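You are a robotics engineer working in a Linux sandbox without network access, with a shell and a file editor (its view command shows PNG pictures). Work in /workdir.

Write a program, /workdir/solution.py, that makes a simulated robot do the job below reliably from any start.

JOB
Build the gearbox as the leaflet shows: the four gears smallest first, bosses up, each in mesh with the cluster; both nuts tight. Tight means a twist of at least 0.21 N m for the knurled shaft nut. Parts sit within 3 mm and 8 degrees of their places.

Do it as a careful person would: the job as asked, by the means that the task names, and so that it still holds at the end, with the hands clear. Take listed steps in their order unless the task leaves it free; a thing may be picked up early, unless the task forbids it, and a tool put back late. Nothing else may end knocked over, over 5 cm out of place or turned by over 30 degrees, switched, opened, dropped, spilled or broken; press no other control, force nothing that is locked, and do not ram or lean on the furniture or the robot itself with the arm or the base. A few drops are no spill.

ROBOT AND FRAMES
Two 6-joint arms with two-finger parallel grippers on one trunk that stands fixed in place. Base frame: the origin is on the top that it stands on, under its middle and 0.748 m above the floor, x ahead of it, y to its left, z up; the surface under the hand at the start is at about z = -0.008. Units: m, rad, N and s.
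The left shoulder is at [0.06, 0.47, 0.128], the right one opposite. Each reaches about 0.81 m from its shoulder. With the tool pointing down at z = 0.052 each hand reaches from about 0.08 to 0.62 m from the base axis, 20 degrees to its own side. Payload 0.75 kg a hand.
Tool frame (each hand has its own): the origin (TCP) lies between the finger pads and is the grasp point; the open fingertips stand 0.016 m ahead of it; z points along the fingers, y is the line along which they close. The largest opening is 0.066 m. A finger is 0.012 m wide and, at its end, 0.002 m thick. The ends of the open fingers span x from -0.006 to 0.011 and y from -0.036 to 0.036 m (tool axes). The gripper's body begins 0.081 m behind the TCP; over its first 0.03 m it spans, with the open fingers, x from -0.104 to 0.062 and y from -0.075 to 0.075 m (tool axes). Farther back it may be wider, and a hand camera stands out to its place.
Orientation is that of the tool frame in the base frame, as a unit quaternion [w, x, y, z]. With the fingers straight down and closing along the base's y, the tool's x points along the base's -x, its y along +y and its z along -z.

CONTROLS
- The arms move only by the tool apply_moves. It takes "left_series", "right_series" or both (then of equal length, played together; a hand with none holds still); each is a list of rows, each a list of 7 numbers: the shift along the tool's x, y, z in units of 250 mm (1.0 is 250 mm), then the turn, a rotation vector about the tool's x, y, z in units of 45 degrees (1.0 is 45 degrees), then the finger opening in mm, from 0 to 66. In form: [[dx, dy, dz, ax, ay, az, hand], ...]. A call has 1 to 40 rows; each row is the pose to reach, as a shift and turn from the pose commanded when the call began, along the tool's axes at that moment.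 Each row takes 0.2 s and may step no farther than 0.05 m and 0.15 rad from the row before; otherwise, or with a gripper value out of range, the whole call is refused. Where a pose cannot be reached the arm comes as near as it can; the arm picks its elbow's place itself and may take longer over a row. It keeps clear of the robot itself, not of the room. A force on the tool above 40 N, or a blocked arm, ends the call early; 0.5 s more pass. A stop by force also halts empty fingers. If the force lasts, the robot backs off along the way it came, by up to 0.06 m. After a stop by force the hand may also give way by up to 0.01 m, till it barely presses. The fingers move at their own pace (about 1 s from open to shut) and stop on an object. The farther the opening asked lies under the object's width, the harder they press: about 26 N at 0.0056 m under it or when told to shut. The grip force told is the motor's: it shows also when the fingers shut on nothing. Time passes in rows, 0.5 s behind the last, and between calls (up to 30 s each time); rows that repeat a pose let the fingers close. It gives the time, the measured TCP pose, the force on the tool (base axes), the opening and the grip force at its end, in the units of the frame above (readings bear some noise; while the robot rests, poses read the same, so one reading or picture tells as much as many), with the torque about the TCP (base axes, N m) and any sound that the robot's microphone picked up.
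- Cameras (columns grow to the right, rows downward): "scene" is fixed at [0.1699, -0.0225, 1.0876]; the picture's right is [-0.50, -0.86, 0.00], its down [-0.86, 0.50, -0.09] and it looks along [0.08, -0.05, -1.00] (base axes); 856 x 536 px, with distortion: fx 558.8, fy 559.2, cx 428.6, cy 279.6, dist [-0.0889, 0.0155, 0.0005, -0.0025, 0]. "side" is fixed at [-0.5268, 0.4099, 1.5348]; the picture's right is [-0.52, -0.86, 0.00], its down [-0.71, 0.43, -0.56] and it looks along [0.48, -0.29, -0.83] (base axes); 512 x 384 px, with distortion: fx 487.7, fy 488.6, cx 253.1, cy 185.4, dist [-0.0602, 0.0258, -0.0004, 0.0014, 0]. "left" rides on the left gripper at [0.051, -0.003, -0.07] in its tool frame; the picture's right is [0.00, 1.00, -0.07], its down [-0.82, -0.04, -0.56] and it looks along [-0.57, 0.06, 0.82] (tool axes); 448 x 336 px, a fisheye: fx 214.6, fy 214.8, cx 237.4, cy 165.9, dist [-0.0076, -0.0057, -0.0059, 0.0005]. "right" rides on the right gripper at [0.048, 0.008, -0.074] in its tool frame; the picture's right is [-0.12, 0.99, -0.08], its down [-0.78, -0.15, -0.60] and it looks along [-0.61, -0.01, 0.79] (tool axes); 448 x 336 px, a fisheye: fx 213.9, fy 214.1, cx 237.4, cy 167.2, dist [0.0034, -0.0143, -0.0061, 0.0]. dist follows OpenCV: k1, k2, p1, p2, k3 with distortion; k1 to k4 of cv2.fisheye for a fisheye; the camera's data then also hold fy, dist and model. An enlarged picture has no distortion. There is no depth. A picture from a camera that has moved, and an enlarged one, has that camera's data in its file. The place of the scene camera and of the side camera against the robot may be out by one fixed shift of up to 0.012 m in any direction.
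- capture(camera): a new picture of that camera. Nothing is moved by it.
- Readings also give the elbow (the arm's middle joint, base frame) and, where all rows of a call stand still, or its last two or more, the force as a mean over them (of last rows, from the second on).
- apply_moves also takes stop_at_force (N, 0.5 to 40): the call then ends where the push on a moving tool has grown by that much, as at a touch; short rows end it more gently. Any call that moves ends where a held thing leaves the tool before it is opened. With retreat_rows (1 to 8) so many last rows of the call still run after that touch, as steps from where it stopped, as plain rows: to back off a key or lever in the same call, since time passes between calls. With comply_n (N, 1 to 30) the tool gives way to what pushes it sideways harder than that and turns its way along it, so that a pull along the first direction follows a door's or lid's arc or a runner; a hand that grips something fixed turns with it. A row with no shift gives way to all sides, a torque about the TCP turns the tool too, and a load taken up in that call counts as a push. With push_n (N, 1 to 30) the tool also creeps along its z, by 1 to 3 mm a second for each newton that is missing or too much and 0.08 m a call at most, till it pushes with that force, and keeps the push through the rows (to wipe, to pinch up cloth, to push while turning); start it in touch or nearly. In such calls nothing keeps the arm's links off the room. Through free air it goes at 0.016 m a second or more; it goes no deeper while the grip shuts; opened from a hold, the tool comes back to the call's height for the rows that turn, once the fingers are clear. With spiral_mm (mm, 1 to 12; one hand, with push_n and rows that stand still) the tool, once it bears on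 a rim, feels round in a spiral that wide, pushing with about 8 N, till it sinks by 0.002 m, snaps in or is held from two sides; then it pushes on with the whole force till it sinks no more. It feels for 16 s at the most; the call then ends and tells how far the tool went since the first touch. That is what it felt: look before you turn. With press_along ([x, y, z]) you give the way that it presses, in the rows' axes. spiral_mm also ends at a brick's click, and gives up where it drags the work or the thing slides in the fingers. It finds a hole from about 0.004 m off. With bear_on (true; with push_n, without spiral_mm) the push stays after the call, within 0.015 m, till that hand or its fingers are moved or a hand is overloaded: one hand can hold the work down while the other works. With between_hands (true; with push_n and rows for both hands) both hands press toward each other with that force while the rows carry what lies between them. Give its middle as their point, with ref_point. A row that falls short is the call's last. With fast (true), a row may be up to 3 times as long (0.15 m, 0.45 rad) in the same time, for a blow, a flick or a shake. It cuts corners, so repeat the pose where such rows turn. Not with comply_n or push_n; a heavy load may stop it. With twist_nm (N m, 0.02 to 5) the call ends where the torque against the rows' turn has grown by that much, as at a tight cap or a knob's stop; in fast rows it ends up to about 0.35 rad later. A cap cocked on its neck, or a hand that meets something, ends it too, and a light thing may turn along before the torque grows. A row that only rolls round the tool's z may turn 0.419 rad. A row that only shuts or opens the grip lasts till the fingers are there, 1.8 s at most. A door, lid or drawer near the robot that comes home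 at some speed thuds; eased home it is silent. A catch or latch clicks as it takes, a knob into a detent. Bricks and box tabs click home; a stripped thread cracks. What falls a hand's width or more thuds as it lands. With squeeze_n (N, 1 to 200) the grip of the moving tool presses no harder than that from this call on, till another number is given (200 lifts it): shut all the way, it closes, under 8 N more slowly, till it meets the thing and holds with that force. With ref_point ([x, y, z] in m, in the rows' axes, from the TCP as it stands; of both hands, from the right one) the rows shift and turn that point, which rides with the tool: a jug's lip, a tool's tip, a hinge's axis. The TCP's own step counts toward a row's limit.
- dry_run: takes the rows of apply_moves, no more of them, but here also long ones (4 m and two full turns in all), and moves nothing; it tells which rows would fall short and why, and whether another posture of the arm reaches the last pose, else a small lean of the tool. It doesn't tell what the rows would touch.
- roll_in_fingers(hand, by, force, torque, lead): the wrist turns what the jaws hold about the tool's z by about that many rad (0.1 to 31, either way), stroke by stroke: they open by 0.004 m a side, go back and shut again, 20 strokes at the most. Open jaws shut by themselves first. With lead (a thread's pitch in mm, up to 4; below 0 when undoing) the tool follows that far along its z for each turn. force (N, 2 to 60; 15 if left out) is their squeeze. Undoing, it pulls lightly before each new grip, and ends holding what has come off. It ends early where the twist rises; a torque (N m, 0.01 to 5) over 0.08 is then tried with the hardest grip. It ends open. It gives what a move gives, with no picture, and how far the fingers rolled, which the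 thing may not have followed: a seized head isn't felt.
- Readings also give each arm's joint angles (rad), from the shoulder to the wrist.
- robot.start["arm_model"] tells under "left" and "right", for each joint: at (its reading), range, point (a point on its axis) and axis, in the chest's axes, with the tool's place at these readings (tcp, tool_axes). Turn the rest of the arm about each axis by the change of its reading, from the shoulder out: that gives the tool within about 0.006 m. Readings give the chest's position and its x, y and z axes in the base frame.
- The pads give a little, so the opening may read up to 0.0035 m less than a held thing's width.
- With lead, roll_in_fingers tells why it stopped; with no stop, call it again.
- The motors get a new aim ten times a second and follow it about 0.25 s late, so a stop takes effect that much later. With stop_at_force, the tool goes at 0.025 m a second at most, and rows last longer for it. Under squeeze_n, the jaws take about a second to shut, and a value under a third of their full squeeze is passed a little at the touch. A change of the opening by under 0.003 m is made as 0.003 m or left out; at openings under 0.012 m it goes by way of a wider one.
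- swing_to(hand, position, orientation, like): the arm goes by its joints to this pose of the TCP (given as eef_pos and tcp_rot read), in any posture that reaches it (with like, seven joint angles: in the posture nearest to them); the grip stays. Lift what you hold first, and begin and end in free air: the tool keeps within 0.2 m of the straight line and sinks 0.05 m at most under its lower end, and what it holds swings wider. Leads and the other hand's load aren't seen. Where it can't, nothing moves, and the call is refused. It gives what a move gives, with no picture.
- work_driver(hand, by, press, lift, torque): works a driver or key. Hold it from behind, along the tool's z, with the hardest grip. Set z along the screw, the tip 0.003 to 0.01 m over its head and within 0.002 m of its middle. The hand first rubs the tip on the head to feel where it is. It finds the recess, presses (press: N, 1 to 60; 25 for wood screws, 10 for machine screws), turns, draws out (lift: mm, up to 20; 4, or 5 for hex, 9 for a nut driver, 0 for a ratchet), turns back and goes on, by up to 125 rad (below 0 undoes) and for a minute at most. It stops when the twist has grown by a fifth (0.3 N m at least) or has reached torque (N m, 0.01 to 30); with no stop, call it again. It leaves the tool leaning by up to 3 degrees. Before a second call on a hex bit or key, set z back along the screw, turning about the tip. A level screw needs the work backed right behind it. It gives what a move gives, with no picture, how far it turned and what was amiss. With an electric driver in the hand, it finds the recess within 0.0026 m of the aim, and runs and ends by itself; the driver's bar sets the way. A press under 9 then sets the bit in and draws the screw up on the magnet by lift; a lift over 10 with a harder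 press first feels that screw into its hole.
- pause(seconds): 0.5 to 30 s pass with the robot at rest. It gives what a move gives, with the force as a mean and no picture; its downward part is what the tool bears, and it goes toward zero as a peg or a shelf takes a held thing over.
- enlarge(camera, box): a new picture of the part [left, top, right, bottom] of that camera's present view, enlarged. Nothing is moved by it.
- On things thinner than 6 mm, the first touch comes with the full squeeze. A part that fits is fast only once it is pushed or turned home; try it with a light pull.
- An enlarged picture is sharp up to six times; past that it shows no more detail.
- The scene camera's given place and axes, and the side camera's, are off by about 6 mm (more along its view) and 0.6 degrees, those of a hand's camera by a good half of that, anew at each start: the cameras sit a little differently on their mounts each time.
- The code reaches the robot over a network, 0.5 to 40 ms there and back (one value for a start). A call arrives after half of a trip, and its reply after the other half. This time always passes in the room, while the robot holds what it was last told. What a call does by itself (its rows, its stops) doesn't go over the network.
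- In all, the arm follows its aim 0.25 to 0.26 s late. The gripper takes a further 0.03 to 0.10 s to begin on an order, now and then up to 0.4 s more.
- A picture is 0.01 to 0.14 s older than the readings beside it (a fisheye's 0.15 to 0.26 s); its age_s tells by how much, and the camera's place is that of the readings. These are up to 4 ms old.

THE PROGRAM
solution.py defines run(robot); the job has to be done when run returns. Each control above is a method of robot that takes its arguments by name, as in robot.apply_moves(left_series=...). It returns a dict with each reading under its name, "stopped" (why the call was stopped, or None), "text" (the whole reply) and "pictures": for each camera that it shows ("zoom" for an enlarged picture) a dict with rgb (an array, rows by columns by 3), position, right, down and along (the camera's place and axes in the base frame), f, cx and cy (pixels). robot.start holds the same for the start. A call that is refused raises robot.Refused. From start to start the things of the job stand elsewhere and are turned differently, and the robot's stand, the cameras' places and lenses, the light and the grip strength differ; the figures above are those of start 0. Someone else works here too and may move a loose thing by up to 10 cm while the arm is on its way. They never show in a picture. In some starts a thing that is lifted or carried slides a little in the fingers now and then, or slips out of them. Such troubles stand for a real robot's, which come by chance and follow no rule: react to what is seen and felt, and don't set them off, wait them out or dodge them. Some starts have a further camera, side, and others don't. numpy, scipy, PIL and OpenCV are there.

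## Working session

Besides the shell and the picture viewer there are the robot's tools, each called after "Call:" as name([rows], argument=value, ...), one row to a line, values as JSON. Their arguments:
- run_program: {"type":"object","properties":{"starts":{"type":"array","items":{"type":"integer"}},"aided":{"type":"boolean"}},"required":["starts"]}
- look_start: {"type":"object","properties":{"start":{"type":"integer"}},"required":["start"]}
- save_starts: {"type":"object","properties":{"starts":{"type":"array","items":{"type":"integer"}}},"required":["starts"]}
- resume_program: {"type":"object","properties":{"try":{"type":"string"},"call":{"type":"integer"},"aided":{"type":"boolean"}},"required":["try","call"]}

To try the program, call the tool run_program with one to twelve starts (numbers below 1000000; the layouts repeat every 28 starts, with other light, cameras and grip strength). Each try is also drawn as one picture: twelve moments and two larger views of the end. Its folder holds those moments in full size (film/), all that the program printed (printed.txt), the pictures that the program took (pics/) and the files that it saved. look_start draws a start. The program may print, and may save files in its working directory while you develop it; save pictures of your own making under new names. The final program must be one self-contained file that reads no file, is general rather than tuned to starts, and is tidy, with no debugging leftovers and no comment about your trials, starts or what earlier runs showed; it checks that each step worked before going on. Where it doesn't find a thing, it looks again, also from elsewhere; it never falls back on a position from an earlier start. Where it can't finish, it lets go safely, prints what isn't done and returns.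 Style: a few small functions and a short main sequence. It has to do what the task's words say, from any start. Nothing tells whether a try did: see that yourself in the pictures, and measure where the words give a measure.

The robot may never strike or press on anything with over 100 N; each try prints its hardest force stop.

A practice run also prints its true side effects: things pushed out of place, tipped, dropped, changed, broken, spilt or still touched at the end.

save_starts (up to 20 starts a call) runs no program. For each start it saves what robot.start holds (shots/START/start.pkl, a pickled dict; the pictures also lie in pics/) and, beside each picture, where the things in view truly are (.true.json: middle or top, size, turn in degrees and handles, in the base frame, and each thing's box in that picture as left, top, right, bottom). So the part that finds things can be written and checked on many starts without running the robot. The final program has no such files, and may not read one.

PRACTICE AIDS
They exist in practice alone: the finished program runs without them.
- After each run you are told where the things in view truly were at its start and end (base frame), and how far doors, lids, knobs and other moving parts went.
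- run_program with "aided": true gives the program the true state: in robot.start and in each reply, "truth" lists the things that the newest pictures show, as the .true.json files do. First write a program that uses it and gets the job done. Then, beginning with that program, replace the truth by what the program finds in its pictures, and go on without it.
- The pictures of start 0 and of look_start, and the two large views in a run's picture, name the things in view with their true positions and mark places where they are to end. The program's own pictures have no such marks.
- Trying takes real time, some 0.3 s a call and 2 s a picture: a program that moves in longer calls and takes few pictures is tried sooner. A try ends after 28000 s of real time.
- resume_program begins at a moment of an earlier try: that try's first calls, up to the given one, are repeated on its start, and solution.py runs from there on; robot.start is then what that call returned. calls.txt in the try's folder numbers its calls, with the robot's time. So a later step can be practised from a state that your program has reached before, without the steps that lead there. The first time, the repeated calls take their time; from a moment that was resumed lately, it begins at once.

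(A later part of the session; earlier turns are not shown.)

```bash
cd /workdir/dev; cat p1_base.py p2_arm.py
```

```text
"""Builds the gearbox of the leaflet with two soft arms.

The scene camera maps the bench. Each hand camera finds its own place against the wood grain of that map, which
calibrates the arms, and measures every part before it is gripped, in the fingers, and after it is let go.
Poses are 4 x 4 matrices in the base frame; lengths are in metres unless a table says millimetres.
"""
from copy import copy
from dataclasses import dataclass
from itertools import product

import cv2
import numpy as np
from numpy.linalg import inv, norm
from scipy.spatial.transform import Rotation

MM, DEG = 0.001, np.pi / 180
UP = np.array([0.0, 0.0, 1.0])


class Setback(Exception):
    """A step did not work."""


# ---------------------------------------------------------------- geometry

def frame(position=(0, 0, 0), turn=(0, 0, 0)):
    pose = np.eye(4)
    pose[:3, :3] = cv2.Rodrigues(np.array(turn, float))[0]
    pose[:3, 3] = position
    return pose


def twist(vector):
    return frame(vector[:3], vector[3:6])


def untwist(pose):
    return np.r_[pose[:3, 3], Rotation.from_matrix(pose[:3, :3]).as_rotvec()]


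def from_axes(position, axes):
    return frame(position, Rotation.from_matrix(np.transpose(axes)).as_rotvec())


def apply(pose, points):
    return np.asarray(points) @ pose[:3, :3].T + pose[:3, 3]


def raised(pose, height):
    return frame(UP * height) @ pose


def gap(start, goal):
    """Shift and turn from one pose to another, in base axes."""
    return np.r_[goal[:3, 3] - start[:3, 3], untwist(goal @ inv(start))[3:]]


def heading(vector):
    return np.arctan2(vector[1], vector[0])


def wrap(angle, period=2 * np.pi):
    return (angle + period / 2) % period - period / 2


def slopes(function, x, step=1e-6):
    """Value and numerical Jacobian."""
    value = function(x)
    return value, np.stack([(function(x + step * unit) - value) / step for unit in np.eye(len(x))], -1)


def robust_fit(errors, spread, scales, x=None):
    """Minimises errors(x), rows of errors in sigmas, ignoring far-out rows; x is expected within spread of zero."""
    x = np.zeros(len(spread)) if x is None else x
    prior = np.asarray(spread) ** -2.0
    for scale in scales:
        error, jacobian = slopes(errors, x)
        weight = 1 / (1 + (error ** 2).sum(1) / scale ** 2)
        rows = (jacobian * weight[:, None, None]).reshape(-1, len(x))
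        information = rows.T @ rows + np.diag(prior)
        x = x - np.linalg.solve(information, rows.T @ (error * weight[:, None]).ravel() + prior * x)
    return x


# ---------------------------------------------------------------- cameras and the map of the bench

def sample(image, pixels):
    pixels = np.clip(pixels, -1e4, 1e4).astype(np.float32)
    return cv2.remap(image, pixels[..., 0], pixels[..., 1], cv2.INTER_LINEAR, borderMode=cv2.BORDER_REPLICATE)


def blur(image, sigma):
    return cv2.GaussianBlur(image, (0, 0), sigma)


def level_grid(low, high, z, pitch):
    x, y = np.meshgrid(np.arange(low[0], high[0], pitch), np.arange(low[1], high[1], pitch), indexing='ij')
    return np.stack([x, y, np.full_like(x, z)], -1)


class View:
    """A picture with its camera: a fisheye's, or an enlarged one, which has no distortion."""

    def __init__(self, picture):
        self.colour = picture['rgb'].astype(np.float32)
        self.focal = np.array([picture['f'], picture.get('fy', picture['f'])])
        self.centre = np.array([picture['cx'], picture['cy']])
        self.lens = np.r_[picture['dist'][::-1], 1] if picture.get('model') == 'fisheye' else None
        self.pose = from_axes(picture['position'], [picture[axis] for axis in ('right', 'down', 'along')])

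    @property
    def size(self):
        return np.array(self.colour.shape[1::-1])

    def project(self, points):
        local = apply(inv(self.pose), points)
        flat = local[..., :2] / np.maximum(local[..., 2:], 1e-6)
        if self.lens is not None:
            tangent = norm(flat, axis=-1, keepdims=True) + 1e-12
            angle = np.arctan(tangent)
            flat = flat / tangent * angle * np.polyval(self.lens, angle ** 2)
        return flat * self.focal + self.centre

    def margin(self, pixels):
        return np.minimum(pixels, self.size - 1 - pixels).min(-1)

    def flatten(self, grid):
        """Logarithmic colours at a grid of points, and which of the points are in the picture."""
        pixels = self.project(grid)
        colour = sample(self.colour, pixels)
        return np.log(colour + 12), (self.margin(pixels) > 0) & colour.any(-1)


def stitch(tiles):
    """One view out of three by three enlargements."""
    whole, total = copy(tiles[4]), 0
    whole.centre = whole.centre + whole.size
    for tile in tiles:
        zoom = whole.focal / tile.focal
        weight = np.minimum(tile.margin(np.indices(tile.size).T), 40).astype(np.float32)[..., None]
        placing = np.c_[np.diag(zoom), whole.centre - zoom * tile.centre]
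        total = total + cv2.warpAffine(np.dstack([tile.colour * weight, weight]), placing, 3 * whole.size)
    whole.colour = total[..., :3] / np.maximum(total[..., 3:], 1e-6)
    return whole


def grain(grey):
    return np.tanh((blur(grey, 1) - blur(grey, 4)) / 0.05)


def meet_level(origin, rays, z):
    return origin + rays * ((z - origin[2]) / rays[..., 2])[..., None]


@dataclass
class Matches:
    """Patches of the bench: rays in a hand camera, places on the map, and weights across and along the grain."""
    rays: np.ndarray
    places: np.ndarray
    weights: np.ndarray

    def errors(self, camera, remap=lambda places: places):
        places = remap(self.places)
        seen = meet_level(camera[:3, 3], self.rays @ camera[:3, :3].T, places[:, 2])
        return np.einsum('nij,nj->ni', self.weights, (seen - places)[:, :2])

    def agreeing(self, camera):
        good = norm(self.errors(camera), axis=1) < 3
        return Matches(self.rays[good], self.places[good], self.weights[good])


def match_patch(area, patch):
    """Shift of a patch from the middle of an area, in cells, and its weight; None without a clear match."""
    score = cv2.matchTemplate(area, patch, cv2.TM_CCOEFF_NORMED).astype(float)
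    i, j = np.unravel_index(score.argmax(), score.shape)
    if score[i, j] < 0.6 or min(i, j) == 0 or max(i, j) == len(score) - 1:
        return None
    s = score[i - 1:i + 2, j - 1:j + 2]
    skew = (s[0, 2] + s[2, 0] - s[0, 0] - s[2, 2]) / 4
    bend, axes = np.linalg.eigh([[2 * s[1, 1] - s[0, 1] - s[2, 1], skew], [skew, 2 * s[1, 1] - s[1, 0] - s[1, 2]]])
    bend = np.maximum(bend, 1e-4)
    fine = axes @ np.clip(axes.T @ [s[2, 1] - s[0, 1], s[1, 2] - s[1, 0]] / (2 * bend), -1, 1)
    sigma = np.sqrt((1.01 - s[1, 1]) / (30 * bend) + 0.2 ** 2)
    return fine + [i, j] - len(score) // 2, axes.T / sigma[:, None]


class Bench:
    """The bench top as the scene camera shows it, on a map with cells of a millimetre."""
    LOW, HIGH, PATCH = (-0.12, -0.8), (0.72, 0.7), 22

    def __init__(self, robot):
        self.robot, self.z, self.correction = robot, 0.0, np.eye(4)

    def photograph(self):
        size = np.array(self.robot.start['pictures']['scene']['rgb'].shape[1::-1])
        corners = [size * 5 // 16 * step for step in product(range(3), repeat=2)]
        boxes = [np.r_[corner, corner + size * 3 // 8].tolist() for corner in corners]
        self.view = stitch([View(self.robot.enlarge(camera='scene', box=box)['pictures']['zoom']) for box in boxes])
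        self.draw(self.correction)

    def draw(self, correction):
        self.view.pose = self.view.pose @ correction
        self.grid = level_grid(self.LOW, self.HIGH, self.z, MM)
        self.colour, self.seen = self.view.flatten(self.grid)
        grey = self.colour.mean(2)
        self.grain = {cell: grain(blur(grey, 0.5 * cell)[::cell, ::cell]) for cell in (1, 2, 3)}

    def correct(self, correction, z):
        self.correction, self.z = self.correction @ correction, z
        self.draw(correction)

    def remapped(self, places, correction, z):
        """Where places of the map would lie with a corrected scene camera and bench height."""
        better = self.view.pose @ correction
        return meet_level(better[:3, 3], apply(inv(self.view.pose), places) @ better[:3, :3].T, z)

    def match(self, view, cell, reach):
        n, eye = self.PATCH, view.pose[:3, 3]
        span = 1.8 * (eye[2] - self.z)
        first = np.maximum((eye[:2] - span - self.LOW) / (cell * MM), 0).astype(int)
        window = tuple(slice(i, i + int(2 * span / (cell * MM))) for i in first)
        grid, area = self.grid[::cell, ::cell][window], np.pad(self.grain[cell][window], reach)
        colour, seen = view.flatten(grid)
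        picture, usable = grain(colour.mean(2)), seen & self.seen[::cell, ::cell][window]
        found = []
        for i, j in product(*(range(0, size - n, n * 2 // 3) for size in usable.shape)):
            if usable[i:i + n, j:j + n].all():
                hit = match_patch(area[i:i + n + 2 * reach, j:j + n + 2 * reach], picture[i:i + n, j:j + n])
                if hit:
                    middle = (grid[i, j] + grid[i + n - 1, j + n - 1]) / 2
                    found.append((middle, middle + np.r_[hit[0] * cell * MM, 0], hit[1] / (cell * MM)))
        if len(found) < 5:
            return None
        middles, places, weights = map(np.array, zip(*found))
        return Matches(apply(inv(view.pose), middles), places, weights)

    def locate(self, view, rounds):
        """Corrects a hand view's pose against the map. Returns the agreeing patches, or None if too few agree."""
        guess, spread = view.pose, np.r_[[0.3 * MM] * 3, [0.1 * DEG] * 3] * np.prod(rounds[0])
        for cell, reach in rounds:
            matches = self.match(view, cell, reach)
            if not matches:
                return None
            change = robust_fit(lambda x: matches.errors(guess @ twist(x)), spread,
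                                (4 * reach, 2 * reach, reach, 3, 2, 2), untwist(inv(guess) @ view.pose))
            view.pose = guess @ twist(change)
        good = matches.agreeing(view.pose)
        return good if len(good.rays) > max(25, 0.55 * len(matches.rays)) else None


# ---------------------------------------------------------------- the arms

FINGERTIP = 16 * MM
WIDE_OPEN = 66 * MM
WRIST = 0.2
TRAVEL_HEIGHT = 0.185


def pointing_down(position, yaw, tilt=0.0):
    """Tool pose with the camera behind the fingers as seen along yaw, and the fingers leaning forward by tilt."""
    return frame(position, UP * yaw) @ frame(turn=(0, np.pi - tilt, 0))


def yaw_of(tool):
    return heading(tool[:3, 1]) - np.pi / 2


class Arm:
    """One arm. Its poses are true ones: the readings, corrected by the calibration."""
    JOINTS = [0, 1, 3, 4, 5, 6]
    FRICTION = np.array([3, 15, 6, 2.5, 2.5, 2.5]) * 1e-3
    SAG = np.array([0, 16, 6, 0, 0, 0]) * 1e-3
    FLAWS = np.r_[[2 * DEG] * 6, [1 * DEG] * 6, [3 * MM] * 3, [0.4 * DEG] * 3]

    def __init__(self, robot, side, bench):
        self.robot, self.side, self.bench = robot, side, bench
        start, model = robot.start, robot.start['arm_model'][side]
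        chest = from_axes(start['chest position'], start['chest axes'])
        self.points = apply(chest, model['point'])[self.JOINTS]
        axes = np.array(model['axis'])[self.JOINTS] @ chest[:3, :3].T
        self.axes = axes / norm(axes, axis=1, keepdims=True)
        self.zero, self.limits = np.array(model['at'])[self.JOINTS], np.array(model['range'])[self.JOINTS]
        self.zero_tool = chest @ from_axes(model['tcp'], model['tool_axes'])
        self.shoulder, self.outward = self.points[1], np.sign(self.points[1, 1])
        self.length = norm(self.points[2] - self.shoulder) + norm(self.points[4] - self.points[2])
        self.flaws, self.slack = np.zeros(len(self.FLAWS)), np.zeros(6)
        self.opening, self.hanging, self.parked = WIDE_OPEN, 0.0, False
        self.note(start)
        self.camera = View(start['pictures'][side])
        self.bracket = inv(self.chain(self.joints)[0]) @ self.camera.pose

    def chain(self, joints):
        """Tool pose and Jacobian."""
        pose, points, axes = np.eye(4), [], []
        for point, axis, angle in zip(self.points, self.axes, joints - self.zero):
            points.append(apply(pose, point))
            axes.append(pose[:3, :3] @ axis)
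            pose = pose @ frame(point, axis * angle) @ frame(-point)
        pose = pose @ self.zero_tool
        return pose, np.c_[np.cross(axes, pose[:3, 3] - points), axes].T

    def bent(self, joints, flaws):
        """True joint angles: each is off by a constant and gives under the hand's weight."""
        return joints + flaws[:6] + flaws[6:12] * self.chain(joints)[1][2]

    def camera_at(self, joints, flaws):
        return self.chain(self.bent(joints, flaws))[0] @ self.bracket @ twist(flaws[12:])

    def solve(self, pose, joints):
        for _ in range(6):
            reached, jacobian = self.chain(joints)
            change = np.linalg.solve(jacobian.T @ jacobian + 1e-5 * np.eye(6), jacobian.T @ gap(reached, pose))
            joints = joints + change / max(1, norm(change) / 0.4)
        return joints

    @property
    def pose(self):
        return self.chain(self.bent(self.joints, self.flaws))[0]

    def note(self, reply):
        joints = np.array(reply[f'{self.side}_joint angles'])[self.JOINTS]
        pose, jacobian = self.chain(joints)
        self.joints = joints + np.linalg.pinv(jacobian[:3]) @ (reply[f'{self.side}_eef_pos'] - pose[:3, 3])
        self.width = reply[f'{self.side}_gripper_width']
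        return reply

    def play(self, rows, **options):
        """Plays shifts and turns, given from the commanded pose, at the present opening."""
        units = [0.25] * 3 + [np.pi / 4] * 3
        series = [[*(np.array(row) / units).tolist(), float(self.opening / MM)] for row in rows]
        return self.note(self.robot.apply_moves(**{f'{self.side}_series': series}, **options))

    def follow(self, path, touching=False, **options):
        """Moves along true poses, leading each joint by what its friction will hold back.

        slack is how far each joint's command is ahead of it, in units of that friction; only a touch takes it past one.
        """
        joints = self.bent(self.joints, self.flaws)
        shift, slack, read = self.joints - self.SAG - joints, self.slack, self.joints
        aims = [joints + shift + self.FRICTION * slack]
        for pose in path:
            before, joints = joints, self.solve(pose, joints)
            slack = np.clip(np.clip(slack, -1, 1) + 1.5 * (joints - before) / self.FRICTION, -1, 1)
            aims.append(joints + shift + self.FRICTION * slack)
        poses = [self.chain(aims[0])[0]]
        for aim in aims[1:] + aims[-1:]:
            poses += line(poses[-1], self.chain(aim)[0], 0.048, 0.14)
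        self.parked = False
        for first in range(0, len(poses) - 1, 40):
            rows = [untwist(inv(poses[first]) @ pose) for pose in poses[first + 1:first + 41]]
            stopped = self.play(rows, **options)['stopped']
            if stopped:
                self.slack = np.zeros(6)
                raise Setback(f'the {self.side} arm stopped: {stopped}')
        missed = (aims[-1] + self.SAG - self.joints) / self.FRICTION - slack
        self.slack = slack + missed if touching else np.clip(slack + missed * (abs(self.joints - read) < 0.003), -1, 1)

    def move(self, goal, stride=0.03, **options):
        self.follow(line(self.pose, goal, stride), **options)

    def settle(self, goal, across=1 * MM, upright=2.5 * MM, lean=1 * DEG, point=(0, 0, FINGERTIP)):
        """Nudges the tool until a point that rides with it is as near to its goal as asked."""
        for _ in range(12):
            miss = apply(goal, point) - apply(self.pose, point)
            if norm(gap(self.pose, goal)[3:]) > lean or abs(miss[2]) > upright or norm(miss[:2]) > 3 * MM:
                self.move(goal, 0.015)
            elif norm(miss[:2]) > across:
                self.play([np.r_[(miss * [0.9, 0.9, 0.5]) @ self.chain(self.joints)[0][:3, :3], 0, 0, 0]] * 2)
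            else:
                break
        log('   settle', _, miss * 1e3, gap(self.pose, goal)[3:] / DEG)  #D

    def stretch(self, pose):
        return norm(apply(pose, (0, 0, -WRIST)) - self.shoulder) / self.length

    def lifted(self, pose):
        """The pose at a height that clears the work, drawn in as far as reach and the leaflet ask."""
        pose = raised(pose, max(0, self.bench.z + TRAVEL_HEIGHT + self.hanging - pose[2, 3]))
        inward = (self.shoulder - pose[:3, 3]) * [1, 1, 0]
        while self.stretch(pose) > 0.985 or pose[0, 3] > 0.44:
            pose = frame(inward * 0.01) @ pose
        return pose

    def travel(self, goal):
        """Goes up, across and down to a pose in free air."""
        start, end = self.lifted(self.pose), self.lifted(goal)
        bearings = [heading(pose[:3, 3] - self.shoulder) for pose in (start, end)]
        yaws = [bearing + wrap(yaw_of(pose) - bearing) for pose, bearing in zip((start, end), bearings)]
        across = line(start, end, 0.04, spin=yaws[1] - yaws[0])
        for pose in across[:-1]:
            radius = pose[:2, 3] - self.shoulder[:2]
            pose[:2, 3] += radius * max(0, 0.19 / norm(radius) - 1)
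        self.follow(line(self.pose, start, 0.03) + [start] + across + [end] + line(end, goal, 0.03))

    def park(self):
        """Swings out of the other arm's way and out of the scene camera's view of the work."""
        if not self.parked:
            self.travel(pointing_down(self.shoulder + [0.06, 0.27 * self.outward, 0.19], 75 * DEG * self.outward))
            self.parked = True

    def grip(self, opening, **options):
        self.opening = opening
        self.play(np.zeros((2, 6)), **options)
        return self.width

    def view_of(self, picture):
        view = View(picture)
        self.joints = self.solve(view.pose @ inv(self.bracket), self.joints)
        view.pose = self.camera_at(self.joints, self.flaws)
        return view

    def picture(self):
        return self.view_of(self.robot.capture(camera=self.side)['pictures'][self.side])

    def close_up(self, place, radius):
        """An enlarged picture of what lies within a radius of a place."""
        self.camera.pose = self.camera_at(self.joints, self.flaws)
        half = self.camera.focal * np.arctan(radius / norm(place - self.camera.pose[:3, 3]))
        middle = np.clip(self.camera.project(place), half, self.camera.size - half)
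        box = np.clip([middle - half, middle + half], 0, self.camera.size).astype(int).ravel().tolist()
        return self.view_of(self.robot.enlarge(camera=self.side, box=box)['pictures']['zoom'])


def line(start, goal, stride, turn=0.11, spin=0.0):
    """Poses along a straight line; spin is a turn about the upright that is to be made that way round."""
    way = np.r_[gap(start, goal)[:3], gap(frame(turn=UP * spin) @ start, goal)[3:]]
    count = int(max(norm(way[:3]) / stride, (norm(way[3:]) + abs(spin)) / turn)) + 1
    upright = frame(-start[:3, 3]) @ start
    return [frame(start[:3, 3] + way[:3] * t, UP * spin * t) @ frame(turn=way[3:] * t) @ upright
            for t in np.arange(1, count + 1) / count]


# ---------------------------------------------------------------- calibration

# x, distance from the middle line, z, turn from the arm's own bearing and tilt (degrees)
CALIBRATION_POSES = [(0.30, 0.30, 0.22, 0, 0), (0.34, 0.16, 0.21, -60, 0), (0.29, 0.05, 0.21, 0, 22),
                     (0.21, 0.15, 0.21, 70, 0), (0.22, 0.26, 0.19, 0, -18), (0.34, 0.28, 0.19, 75, 20),
                     (0.36, 0.38, 0.20, -70, 15)]
FIRST_FIX = ((3, 18), (3, 8), (2, 4), (1, 3), (1, 2))


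def fit_flaws(bench, arms, sightings):
    """Fits the scene camera's pose, the bench's height and both arms' flaws to the hand cameras' sightings."""
    solvers = [np.linalg.pinv(slopes(lambda x: matches.errors(view.pose @ twist(x)).ravel(), np.zeros(6))[1])
               for _, _, view, matches in sightings]
    noise = np.r_[[0.3 * MM] * 3, [0.07 * DEG] * 3]

    def errors(x):
        flaws = dict(zip(arms, np.split(x[7:], len(arms))))
        return np.array([solver @ matches.errors(arm.camera_at(joints, flaws[arm]),
                                                 lambda places: bench.remapped(places, twist(x), bench.z + x[6])).ravel()
                         for (arm, joints, _, matches), solver in zip(sightings, solvers)]) / noise

    spread = np.r_[[8 * MM] * 3, [0.7 * DEG] * 3, 8 * MM, np.tile(Arm.FLAWS, len(arms))]
    x = robust_fit(errors, spread, (1000, 100, 10, 4, 3))
    misfits = norm(errors(x), axis=1)
    for arm, flaws in zip(arms, np.split(x[7:], len(arms))):
        arm.flaws = flaws
    bench.correct(twist(x), bench.z + x[6])
    log('calibration', misfits, [len(s[3].rays) for s in sightings], bench.z)  #D
    return misfits


def calibrate(bench, arms):
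    shots = []
    for arm in arms:
        for x, y, z, turn, tilt in CALIBRATION_POSES:
            place = np.array([x, y * arm.outward, z])
            arm.travel(pointing_down(place, heading(place - arm.shoulder) + turn * DEG * arm.outward, tilt * DEG))
            arm.play(np.zeros((1, 6)))
            view = arm.picture()
            shots.append((arm, arm.joints, view))
        arm.park()
    for rounds in (FIRST_FIX, FIRST_FIX[1:], FIRST_FIX[2:]):
        sightings = []
        for arm, joints, view in shots:
            view.pose = arm.camera_at(joints, arm.flaws)
            matches = bench.locate(view, rounds)
            if matches:
                sightings.append((arm, joints, view, matches))
        if len(sightings) < 3:
            raise Setback('the hand cameras do not recognise the bench')
        misfits = fit_flaws(bench, arms, sightings)
    bench.wood = np.concatenate([sighting[3].places for sighting in sightings])
    for arm in arms:
        if sum(sighting[0] is arm and misfit < 8 for sighting, misfit in zip(sightings, misfits)) < 4:
            raise Setback(f'the {arm.side} arm could not be calibrated')
```

```bash
cd /workdir/dev; cat p3_sight.py p4_plan.py
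```

```text
# ---------------------------------------------------------------- shapes, and how they are found in pictures

def loop(z, radius, straight=(0, 0), middle=(0, 0)):
    """The short edges, as pairs of points, that make up a level circle or a box with rounded corners."""
    angles = (np.arange(97) + 0.5) * np.pi / 48
    way = np.c_[np.cos(angles), np.sin(angles)]
    corners = np.c_[way * radius + np.sign(way) * straight + middle, np.full(97, z)]
    length = np.r_[0, np.cumsum(norm(np.diff(corners, axis=0), axis=1))]
    marks = np.linspace(0, length[-1], int(length[-1] / 2) + 40)
    points = np.transpose([np.interp(marks, length, column) for column in corners.T])
    return np.stack([points[:-1], points[1:]], 1)


def flanks(z, count, radius):
    """The edges of a ring of teeth where they cross the pitch circle."""
    angles = (np.arange(2 * count) + 0.5) * np.pi / count
    way = np.c_[np.cos(angles), np.sin(angles), 0 * angles]
    return np.stack([way * (radius - 0.5), way * (radius + 0.5)], 1) + UP * z


@dataclass
class Shape:
    """A kind of thing, in millimetres at the kit's nominal size, about the middle of its underside."""
    loops: list
    radius: float
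    height: float
    width: float = 0       # where the fingers hold it
    pinch: float = 0       # how high they hold it
    teeth: tuple = ()      # height, count, pitch radius
    round: bool = True


def ring(bore, radius, height, pinch):
    return Shape([loop(height, bore), loop(height, radius)], radius, height, 2 * radius, pinch)


def gear(count):
    return Shape([loop(18, radius) for radius in (9.85, 13, 16.7, 18.6)], count + 2, 18, 37.2, 14, (8.5, count, count))


WASHER, SHIM, COLLAR, NUT = ring(6.1, 14, 3, 0.5), ring(10.3, 18, 3, 0.5), ring(9.85, 13.5, 14, 7), ring(5.3, 13.8, 14, 6)
CLUSTER = Shape([loop(86, 5.9), loop(86, 8.2)], 44, 86, 17.5, 77, (7.3, 55, 42.6))
BRIDGE = Shape([loop(12, 1, (47, 15)), loop(12, 5.9, middle=(30, 0)), loop(12, 5.9, middle=(-30, 0))],
               51, 12, 32, 6, round=False)
THIN, THICK, FLOOR, STUD_TOP = 30, -30, 20, 136
STUDS = [loop(STUD_TOP, 4, middle=(THIN, 0)), loop(STUD_TOP, 4, middle=(THICK, 0))]
SHOULDER = Shape([loop(104, 9.4), loop(109, 7)], 10, 109)
PLATE = Shape([loop(8, 1, (117.5, 68.1), (-2, 0)), loop(21, 30.5, (53, 24), (-2, 0))], 141, 22, round=False)
OUTLINE = PLATE.loops[:1] + [loop(10.5, 8.4, middle=bolt) for bolt in product((-107.8, 103.8), (-55.8, 55.8))]


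def edge_field(colour):
    """Each cell's edge direction as a complex number with the angle doubled, so that light and dark may swap."""
    smooth = blur(colour, 0.7)
    slope = (cv2.Sobel(smooth, -1, 0, 1) + 1j * cv2.Sobel(smooth, -1, 1, 0)) / 8
    strength = np.sqrt((abs(slope) ** 2).mean(2)) + 1e-6
    return (slope ** 2).mean(2) / (strength * (strength + 0.04))


def correlate(field, cells, weights):
    """For each cell of a field, the weighted mean of the field at the given offsets from it."""
    half = int(abs(cells).max()) + 2
    kernel = np.zeros((2 * half + 1,) * 2, np.float32)
    for corner in product((0, 1), repeat=2):
        near = np.floor(cells).astype(int) + corner
        np.add.at(kernel, tuple((near + half).T), weights * np.prod(1 - abs(near - cells), 1) / len(cells))
    return cv2.filter2D(field.astype(np.float32), -1, kernel, borderType=cv2.BORDER_CONSTANT)


@dataclass
class Sighting:
    score: float
    pose: np.ndarray


class Search:
    """How well a shape would fit a view at each place near the origin of a plane, standing on that plane."""

    def __init__(self, view, shape, unit, plane, reach, pitch, yaws=(0,)):
        self.view, self.unit, self.plane, self.pitch, self.top = view, unit, plane, pitch, shape.height * unit
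        half = np.ceil((np.ones(2) * reach + shape.radius * unit) / pitch + 2) * pitch
        self.places = level_grid(-half, half, 0, pitch)
        self.score, self.yaw = self.match_loops(shape.loops, yaws)
        if shape.teeth:
            wave = self.match_teeth(*shape.teeth)
            self.score, self.yaw = 0.5 * self.score + 0.8 * abs(wave), np.angle(wave) / shape.teeth[1]
        self.score[(abs(self.places[..., :2]) > reach).any(-1)] = 0

    def level(self, z):
        return self.view.flatten(apply(self.plane, self.places + UP * z * self.unit))

    def match_loops(self, loops, yaws):
        edges, levels = np.concatenate(loops), []
        for z in np.unique(edges[:, 0, 2]):
            colour, seen = self.level(z)
            levels.append((edge_field(colour) * seen, edges[edges[:, 0, 2] == z] @ [1, 1j, 0]))
        best, best_yaw = -1, 0
        for yaw in yaws:
            score = 0
            for field, ends in levels:
                ends = ends * np.exp(1j * yaw) * self.unit / self.pitch
                middles, normals = ends.mean(1), -np.exp(2j * np.angle(ends[:, 1] - ends[:, 0])) * len(ends) / len(edges)
                cells = np.c_[middles.real, middles.imag]
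                score = score + correlate(field.real, cells, normals.real) + correlate(field.imag, cells, normals.imag)
            best, best_yaw = np.maximum(score, best), np.where(score > best, yaw, best_yaw)
        return best, best_yaw

    def match_teeth(self, z, count, radius):
        colour, seen = self.level(z)
        grey = colour.mean(2)
        stripes = np.tanh((grey - blur(grey, 2 * MM / self.pitch)) / 0.08) * seen
        angles = np.arange(12 * count) * np.pi / (6 * count)
        cells = np.c_[np.cos(angles), np.sin(angles)] * radius * self.unit / self.pitch
        return correlate(stripes, cells, np.cos(count * angles)) + 1j * correlate(stripes, cells, np.sin(count * angles))

    def near(self, pose, height, radius):
        """The places at which the shape's top would be seen near the top of a thing of that pose and height."""
        eye, top = apply(inv(self.plane), [self.view.pose[:3, 3], apply(pose, UP * height * self.unit)])
        return norm((self.places - meet_level(eye, top - eye, self.top))[..., :2], axis=-1) < radius

    def best(self):
        cell = np.unravel_index(self.score.argmax(), self.score.shape)
        return Sighting(self.score[cell], self.plane @ frame(self.places[cell], UP * self.yaw[cell]))


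def trace(view, edges, reach):
    """Looks across each edge for its image. Returns the pixels found, and normals as long as each find is sure."""
    ends = view.project(edges)
    middles, along = ends.mean(1), ends[:, 1] - ends[:, 0]
    normals = along[:, ::-1] * [1, -1] / norm(along, axis=1, keepdims=True)
    offsets = np.arange(-2 * reach, 2 * reach + 0.1, 0.2)
    profiles = sample(blur(view.colour, 0.6), middles[:, None] + normals[:, None] * offsets[:, None])
    slope = norm(np.gradient(cv2.GaussianBlur(profiles, (15, 1), 2.5), 0.2, axis=1), axis=2)
    peak = np.pad((slope[:, 1:-1] > slope[:, :-2]) & (slope[:, 1:-1] >= slope[:, 2:]), ((0, 0), (1, 1)))
    sureness = peak * slope / (slope + 12) * np.exp(-0.5 * (offsets / reach) ** 2) * (view.margin(middles) > 2)[:, None]
    return middles + normals * offsets[sureness.argmax(1), None], normals * sureness.max(1)[:, None]


def fit_edges(views, edges, guess, spread, start=None):
    """Fits a thing's edges to views. spread: how far its pose, in its own axes, and its size may be off the guess."""
    def placed(x, points):
        return apply(guess @ twist(x), points * (1 + x[6]))

    def errors(x):
        points = placed(x, edges.mean(1))
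        return np.concatenate([((view.project(points) - pixels) * normals).sum(1)
                               for view, (pixels, normals) in zip(views, traces)])[:, None] / 0.5

    x = np.r_[untwist(inv(guess) @ (guess if start is None else start)), 0]
    for reach in (4, 3, 2, 1.5, 1.5):
        traces = [trace(view, placed(x, edges), reach) for view in views]
        x = robust_fit(errors, np.array(spread) + 1e-6, (reach, reach * 0.7), x)
    return guess @ twist(x), 1 + x[6]


def edges_of(shape):
    return np.concatenate(shape.loops + ([flanks(*shape.teeth)] if shape.teeth else []))


# ---------------------------------------------------------------- the kit, and where its parts are

@dataclass(eq=False)
class Part:
    name: str
    shape: Shape
    shaft: float           # its place along the plate,
    seat: float            # the height of its seat
    holder: float = 0      # and of the holder it comes on, in nominal millimetres
    pose: np.ndarray = None
    mounted: bool = False
    decoys: tuple = ()     # places where a close look did not find it


TRUNK_RADIUS = 0.07


def leaflet_order():
    return [Part('bronze washer', WASHER, THIN, 20, 35), Part('spacer collar', COLLAR, THICK, 20),
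            Part('gear cluster', CLUSTER, THIN, 23), Part('smallest gear', gear(37), THICK, 34),
            Part('small gear', gear(41), THICK, 52), Part('large gear', gear(45), THICK, 70),
            Part('largest gear', gear(48), THICK, 88), Part('black shim', SHIM, THICK, 106, 35),
            Part('bridge', BRIDGE, 0, 109), Part('first nut', NUT, THICK, 121), Part('second nut', NUT, THIN, 121)]


def distances(mask, cell):
    """Signed distance from the marked cells of a map."""
    outside, inside = (cv2.distanceTransform(np.uint8(side), cv2.DIST_L2, 5) for side in (~mask, mask))
    return (outside - inside) * cell


class Kit:
    """The base plate, the parts and what else is on the bench. unit is the length of a nominal millimetre."""
    CELL = 3

    def __init__(self, bench):
        self.bench, self.parts, self.unit = bench, leaflet_order(), MM
        self.plate = self.holder = None

    def on_shaft(self, shaft, height):
        return self.plate @ frame(np.array([shaft, 0, height]) * self.unit)

    def search_bench(self, view, shape, unit, height, pitch):
        low, high = np.array(self.bench.LOW), np.array(self.bench.HIGH)
        plane = frame([*(low + high) / 2, self.bench.z + height * unit])
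        yaws = [0] if shape.round else np.arange(0, np.pi, 2 * pitch / (shape.radius * MM))
        return Search(view, shape, unit, plane, (high - low) / 2 - 0.07, pitch, yaws)

    def spot_plate(self):
        finds = [(self.search_bench(self.bench.view, PLATE, unit, 0, 4 * MM).best(), unit)
                 for unit in np.arange(0.91, 1.05, 0.03) * MM]
        sighting, unit = max(finds, key=lambda find: find[0].score)
        self.plate, growth = fit_edges([self.bench.view], np.concatenate(OUTLINE) * unit, sighting.pose,
                                       [3 * MM, 3 * MM, 0, 0, 0, 2 * DEG, 0.02])
        self.unit = unit * growth
        log('plate', sighting.score, self.plate[:3, 3] * 1e3, heading(self.plate[:3, 0]) / DEG, self.unit)  #D

    def measure_plate(self, views):
        """Finds out which shaft is the thick one, and the exact place and size of the plate."""
        def thickness(shaft):
            return sum(Search(view, SHOULDER, self.unit, self.on_shaft(shaft, 0), 7 * MM, 0.5 * MM).best().score
                       for view in views)

        log('thickness', thickness(THICK), thickness(THIN))  #D
        if thickness(THIN) > thickness(THICK):
            self.plate = self.plate @ frame((-4 * self.unit, 0, 0), UP * np.pi)
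        outline, studs = (np.concatenate(loops) * self.unit for loops in (OUTLINE, STUDS))
        base, growth = fit_edges(views, outline, self.plate, [2 * MM, 2 * MM, 0.1 * MM, 0, 0, 1 * DEG, 0.005])
        self.outline = apply(base, outline * growth)
        self.plate, _ = fit_edges(views, studs, base, [0.5 * MM, 0.5 * MM, 1 * MM, 0, 0, 0.1 * DEG, 0])
        log('plate', self.plate[:3, 3] * 1e3, untwist(inv(base) @ self.plate) * 1e3, growth)  #D

    def spot(self, part, views):
        """The best match for a part in some views, leaving out the places of other parts and of its decoys."""
        finds = []
        for view, height in product(views, {0, part.holder}):
            search = self.search_bench(view, part.shape, self.unit, height, MM)
            for other in self.parts:
                if other.pose is not None and not other.mounted:
                    search.score[search.near(other.pose, other.shape.height, other.shape.radius * self.unit)] = 0
            for decoy in part.decoys:
                search.score[search.near(decoy, part.shape.height, 4 * MM)] = 0
            if height:
                on_holder = self.holder is None or search.near(self.holder, part.shape.height, 60 * MM)
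                search.score *= 1.4 * on_holder
            finds.append(search.best())
        return max(finds, key=lambda find: find.score)

    def spot_parts(self, views):
        """Looks for the parts whose place is not known, the big and unmistakable ones first."""
        for part in sorted(self.parts, key=lambda part: -part.shape.radius):
            if part.pose is None:
                sighting = self.spot(part, views)
                part.pose = sighting.pose if sighting.score > 0.42 else None
                if part.holder and self.holder is None:
                    self.holder = part.pose
                log('spot', part.name, f'{sighting.score:.2f}', sighting.pose[:3, 3] * 1e3)  #D

    def take_stock(self):
        """Brings the places of the loose parts and the map of the clutter up to date with the scene picture."""
        for part in self.parts:
            if part.pose is not None and not part.mounted:
                if Search(self.bench.view, part.shape, self.unit, part.pose, 5 * MM, MM).best().score < 0.42:
                    part.pose = None
        self.spot_parts([self.bench.view])
        self.map_clutter()

    def map_clutter(self):
        """Maps how far each place is from anything that is not bare wood, and from big things like the leaflet.

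        Bare wood is a stretch without steps in colour, seams aside, in which the hand cameras have matched the grain.
        """
        cell, every = self.CELL * MM, np.s_[::self.CELL, ::self.CELL]
        seamless = cv2.morphologyEx(blur(self.bench.colour, 0.7), cv2.MORPH_CLOSE, np.ones((7, 7)))
        steps = cv2.morphologyEx(seamless, cv2.MORPH_GRADIENT, np.ones((5, 5))).max(2) > 0.16
        count, stretches = cv2.connectedComponents(np.uint8(distances((steps | ~self.bench.seen)[every], cell) > 7 * MM))
        matched = np.bincount(self.read_map(stretches, self.bench.wood), minlength=count)
        bare = (matched > 10 + 0.003 * np.bincount(stretches.ravel()))[stretches] & (stretches > 0)
        self.spots, self.to_clutter = self.bench.grid[every], distances(distances(~bare, cell) < -13 * MM, cell) - 4 * MM
        cores = (self.to_clutter < -60 * MM) & (norm(self.spots - self.plate[:3, 3], axis=2) > 0.13)
        self.to_tall = np.maximum(distances(cores, cell) - 85 * MM, self.to_clutter)
        self.to_tall = np.minimum(self.to_tall, norm(self.spots[..., :2], axis=2) - TRUNK_RADIUS)

    def bodies(self, without=None):
        """Rows of x, y, radius and top for the shafts and the loose parts."""
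        posts = [(self.on_shaft(shaft, 0), 8, STUD_TOP) for shaft in (THIN, THICK)]
        posts += [(part.pose, part.shape.radius, part.shape.height) for part in self.parts
                  if part.pose is not None and not part.mounted and part is not without]
        return np.array([(*pose[:2, 3], radius * self.unit, pose[2, 3] + height * self.unit)
                         for pose, radius, height in posts])

    def read_map(self, values, points):
        cells = np.round((points[..., :2] - self.bench.LOW) / (self.CELL * MM)).astype(int)
        return values[tuple(np.moveaxis(np.clip(cells, 0, np.array(values.shape) - 1), -1, 0))]

    def crowding(self, points, bodies):
        """A cost for points of the hand that come near known bodies, low clutter or tall things."""
        beside = norm(points[:, None, :2] - bodies[:, :2], axis=2) - bodies[:, 2]
        known = np.maximum(beside, points[:, None, 2] - bodies[:, 3]).min()
        height = points[:, 2] - self.bench.z
        low = np.maximum(self.read_map(self.to_clutter, points), height - 60 * MM)
        tall = (self.read_map(self.to_tall, points) + 0.2 * height).min()
        return (max(0, 15 * MM - known) * 3 + np.clip(8 * MM - low, 0, 8 * MM).mean() + max(0, 15 * MM - tall) / 2) / MM


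# ---------------------------------------------------------------- choosing an arm and a grip

PINCH = np.array([2.5, 0, 13]) * MM
TILTS = np.array([0, 10, 20, 30]) * DEG
HOVER = 45 * MM
RELAY_COST = 25


def hand_points(opening):
    """Corners of the fingers, the rail, its bracket and the camera, in the tool frame."""
    fingers = [(x, side * (opening / MM / 2 + y), 16 - 97 * t) for t in np.linspace(0, 1, 7) for side in (-1, 1)
               for x in (-2 - 22 * t, 8 + 35 * t) for y in (0, 2 + 40 * t)]
    rail = product((-35, 0, 35), range(-80, 81, 20), [-81])
    bracket = product((-104, -80, -56), (-25, 0, 25), [-81])
    camera = product((35, 50, 65), (-18, 0, 18), [-60])
    return np.array([*fingers, *rail, *bracket, *camera]) * MM


@dataclass
class Grip:
    """How an arm holds an upright part: the way its fingers lean, and by how much."""
    arm: Arm
    yaw: float
    tilt: float
    cost: float = np.inf

    def tool(self, kit, shape, pose):
        yaw = self.yaw if shape.round else self.yaw + wrap(heading(pose[:3, 0]) - self.yaw, np.pi)
        pinch = PINCH * [shape is not NUT, 1, 1]
        return pointing_down(pose[:3, 3] + UP * shape.pinch * kit.unit, yaw, self.tilt) @ frame(-pinch)


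def best_grip(kit, arm, tilt, part, pose, rise, bodies):
    """The yaw at which an arm best holds a part at a pose, and can also raise it from there."""
    bearing, best = heading(pose[:3, 3] - arm.shoulder), Grip(arm, 0, tilt)
    yaws = bearing + np.arange(-135, 136, 15) * DEG if part.shape.round else heading(pose[:3, 0]) + np.r_[0, np.pi]
    hand = hand_points(part.shape.width * kit.unit + 14 * MM)
    for grip in (Grip(arm, yaw, tilt) for yaw in yaws):
        tool, roll = grip.tool(kit, part.shape, pose), abs(wrap(grip.yaw - bearing))
        stretch = max(arm.stretch(tool), arm.stretch(raised(tool, rise)))
        if 0.25 < stretch < 0.985 and roll < 155 * DEG:
            grip.cost = kit.crowding(apply(tool, hand), bodies) + 20 * tilt + 2 * roll + 300 * max(0, stretch - 0.95)
            best = min(best, grip, key=lambda grip: grip.cost)
    return best


def bench_grip(kit, arm, tilt, part, pose):
    return best_grip(kit, arm, tilt, part, pose, HOVER + 10 * MM, kit.bodies(part))


def lowest_hold(part):
    """How far down its shaft a part can be carried before the stud meets the palm, in nominal millimetres."""
    return max(part.seat, STUD_TOP - 87 - part.shape.pinch)


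def shaft_grip(kit, arm, tilt, part):
    if tilt and part.shape is NUT:
        return Grip(arm, 0, tilt)
    other_shafts = kit.bodies()[:2][[part.shaft != THIN, part.shaft != THICK]]
    rise = (STUD_TOP + 15 - lowest_hold(part)) * kit.unit
    return best_grip(kit, arm, tilt, part, kit.on_shaft(part.shaft, lowest_hold(part)), rise, other_shafts)


def free_spots(kit, part):
    """Bare places on the bench that have room for a part."""
    spots, bodies = kit.spots[::7, ::7].reshape(-1, 3), kit.bodies(part)
    room = np.minimum(kit.read_map(kit.to_clutter, spots),
                      (norm(spots[:, None, :2] - bodies[:, :2], axis=2) - bodies[:, 2]).min(1))
    room -= part.shape.radius * kit.unit
    usable = (room > 5 * MM) & (abs(spots[:, 0] - 0.27) < 0.2) & (norm(spots[:, :2], axis=1) > 0.15)
    return spots[usable], room[usable]


def plan(kit, arms, part):
    """The grip to take a part with, the grip to deliver it with, and a spot if it has to be set down on the way."""
    holds = list(product(arms, TILTS))
    takes = [bench_grip(kit, arm, tilt, part, part.pose) for arm, tilt in holds]
    mounts = [shaft_grip(kit, arm, tilt, part) for arm, tilt in holds]
    plans = [(take.cost + mount.cost, take, mount, None) for take, mount in zip(takes, mounts)]
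    takes, mounts = ([grip for grip in grips if grip.cost < np.inf] for grips in (takes, mounts))
    if takes and mounts and min(entry[0] for entry in plans) > RELAY_COST:
        spots, room = free_spots(kit, part)
        shoulders = [min(grips, key=lambda grip: grip.cost).arm.shoulder for grips in (takes, mounts)]
        tightness = np.maximum(0, 25 - room / MM)
        strain = np.max([np.maximum(norm(spots - shoulder, axis=1), 0.45) for shoulder in shoulders], axis=0)
        for index in np.argsort(strain + 4 * MM * tightness)[:25]:
            spot = frame(spots[index], UP * heading(kit.plate[:3, 0]))
            onward = min(bench_grip(kit, mount.arm, mount.tilt, part, spot).cost + mount.cost for mount in mounts)
            for take in takes:
                leave = bench_grip(kit, take.arm, take.tilt, part, spot)
                plans.append((take.cost + leave.cost + tightness[index] + RELAY_COST + onward, take, leave, spot))
    cost, take, deliver, spot = min(plans, key=lambda entry: entry[0])
    log('plan', part.name, f'{cost:.0f} ({take.cost:.0f} {deliver.cost:.0f})', take.arm.side, np.array([take.tilt, take.yaw, deliver.yaw]) / DEG, None if spot is None else spot[:2, 3] * 1e3)  #D
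    if cost == np.inf:
        raise Setback(f'the {part.name} is out of reach')
    return take, deliver, spot
```

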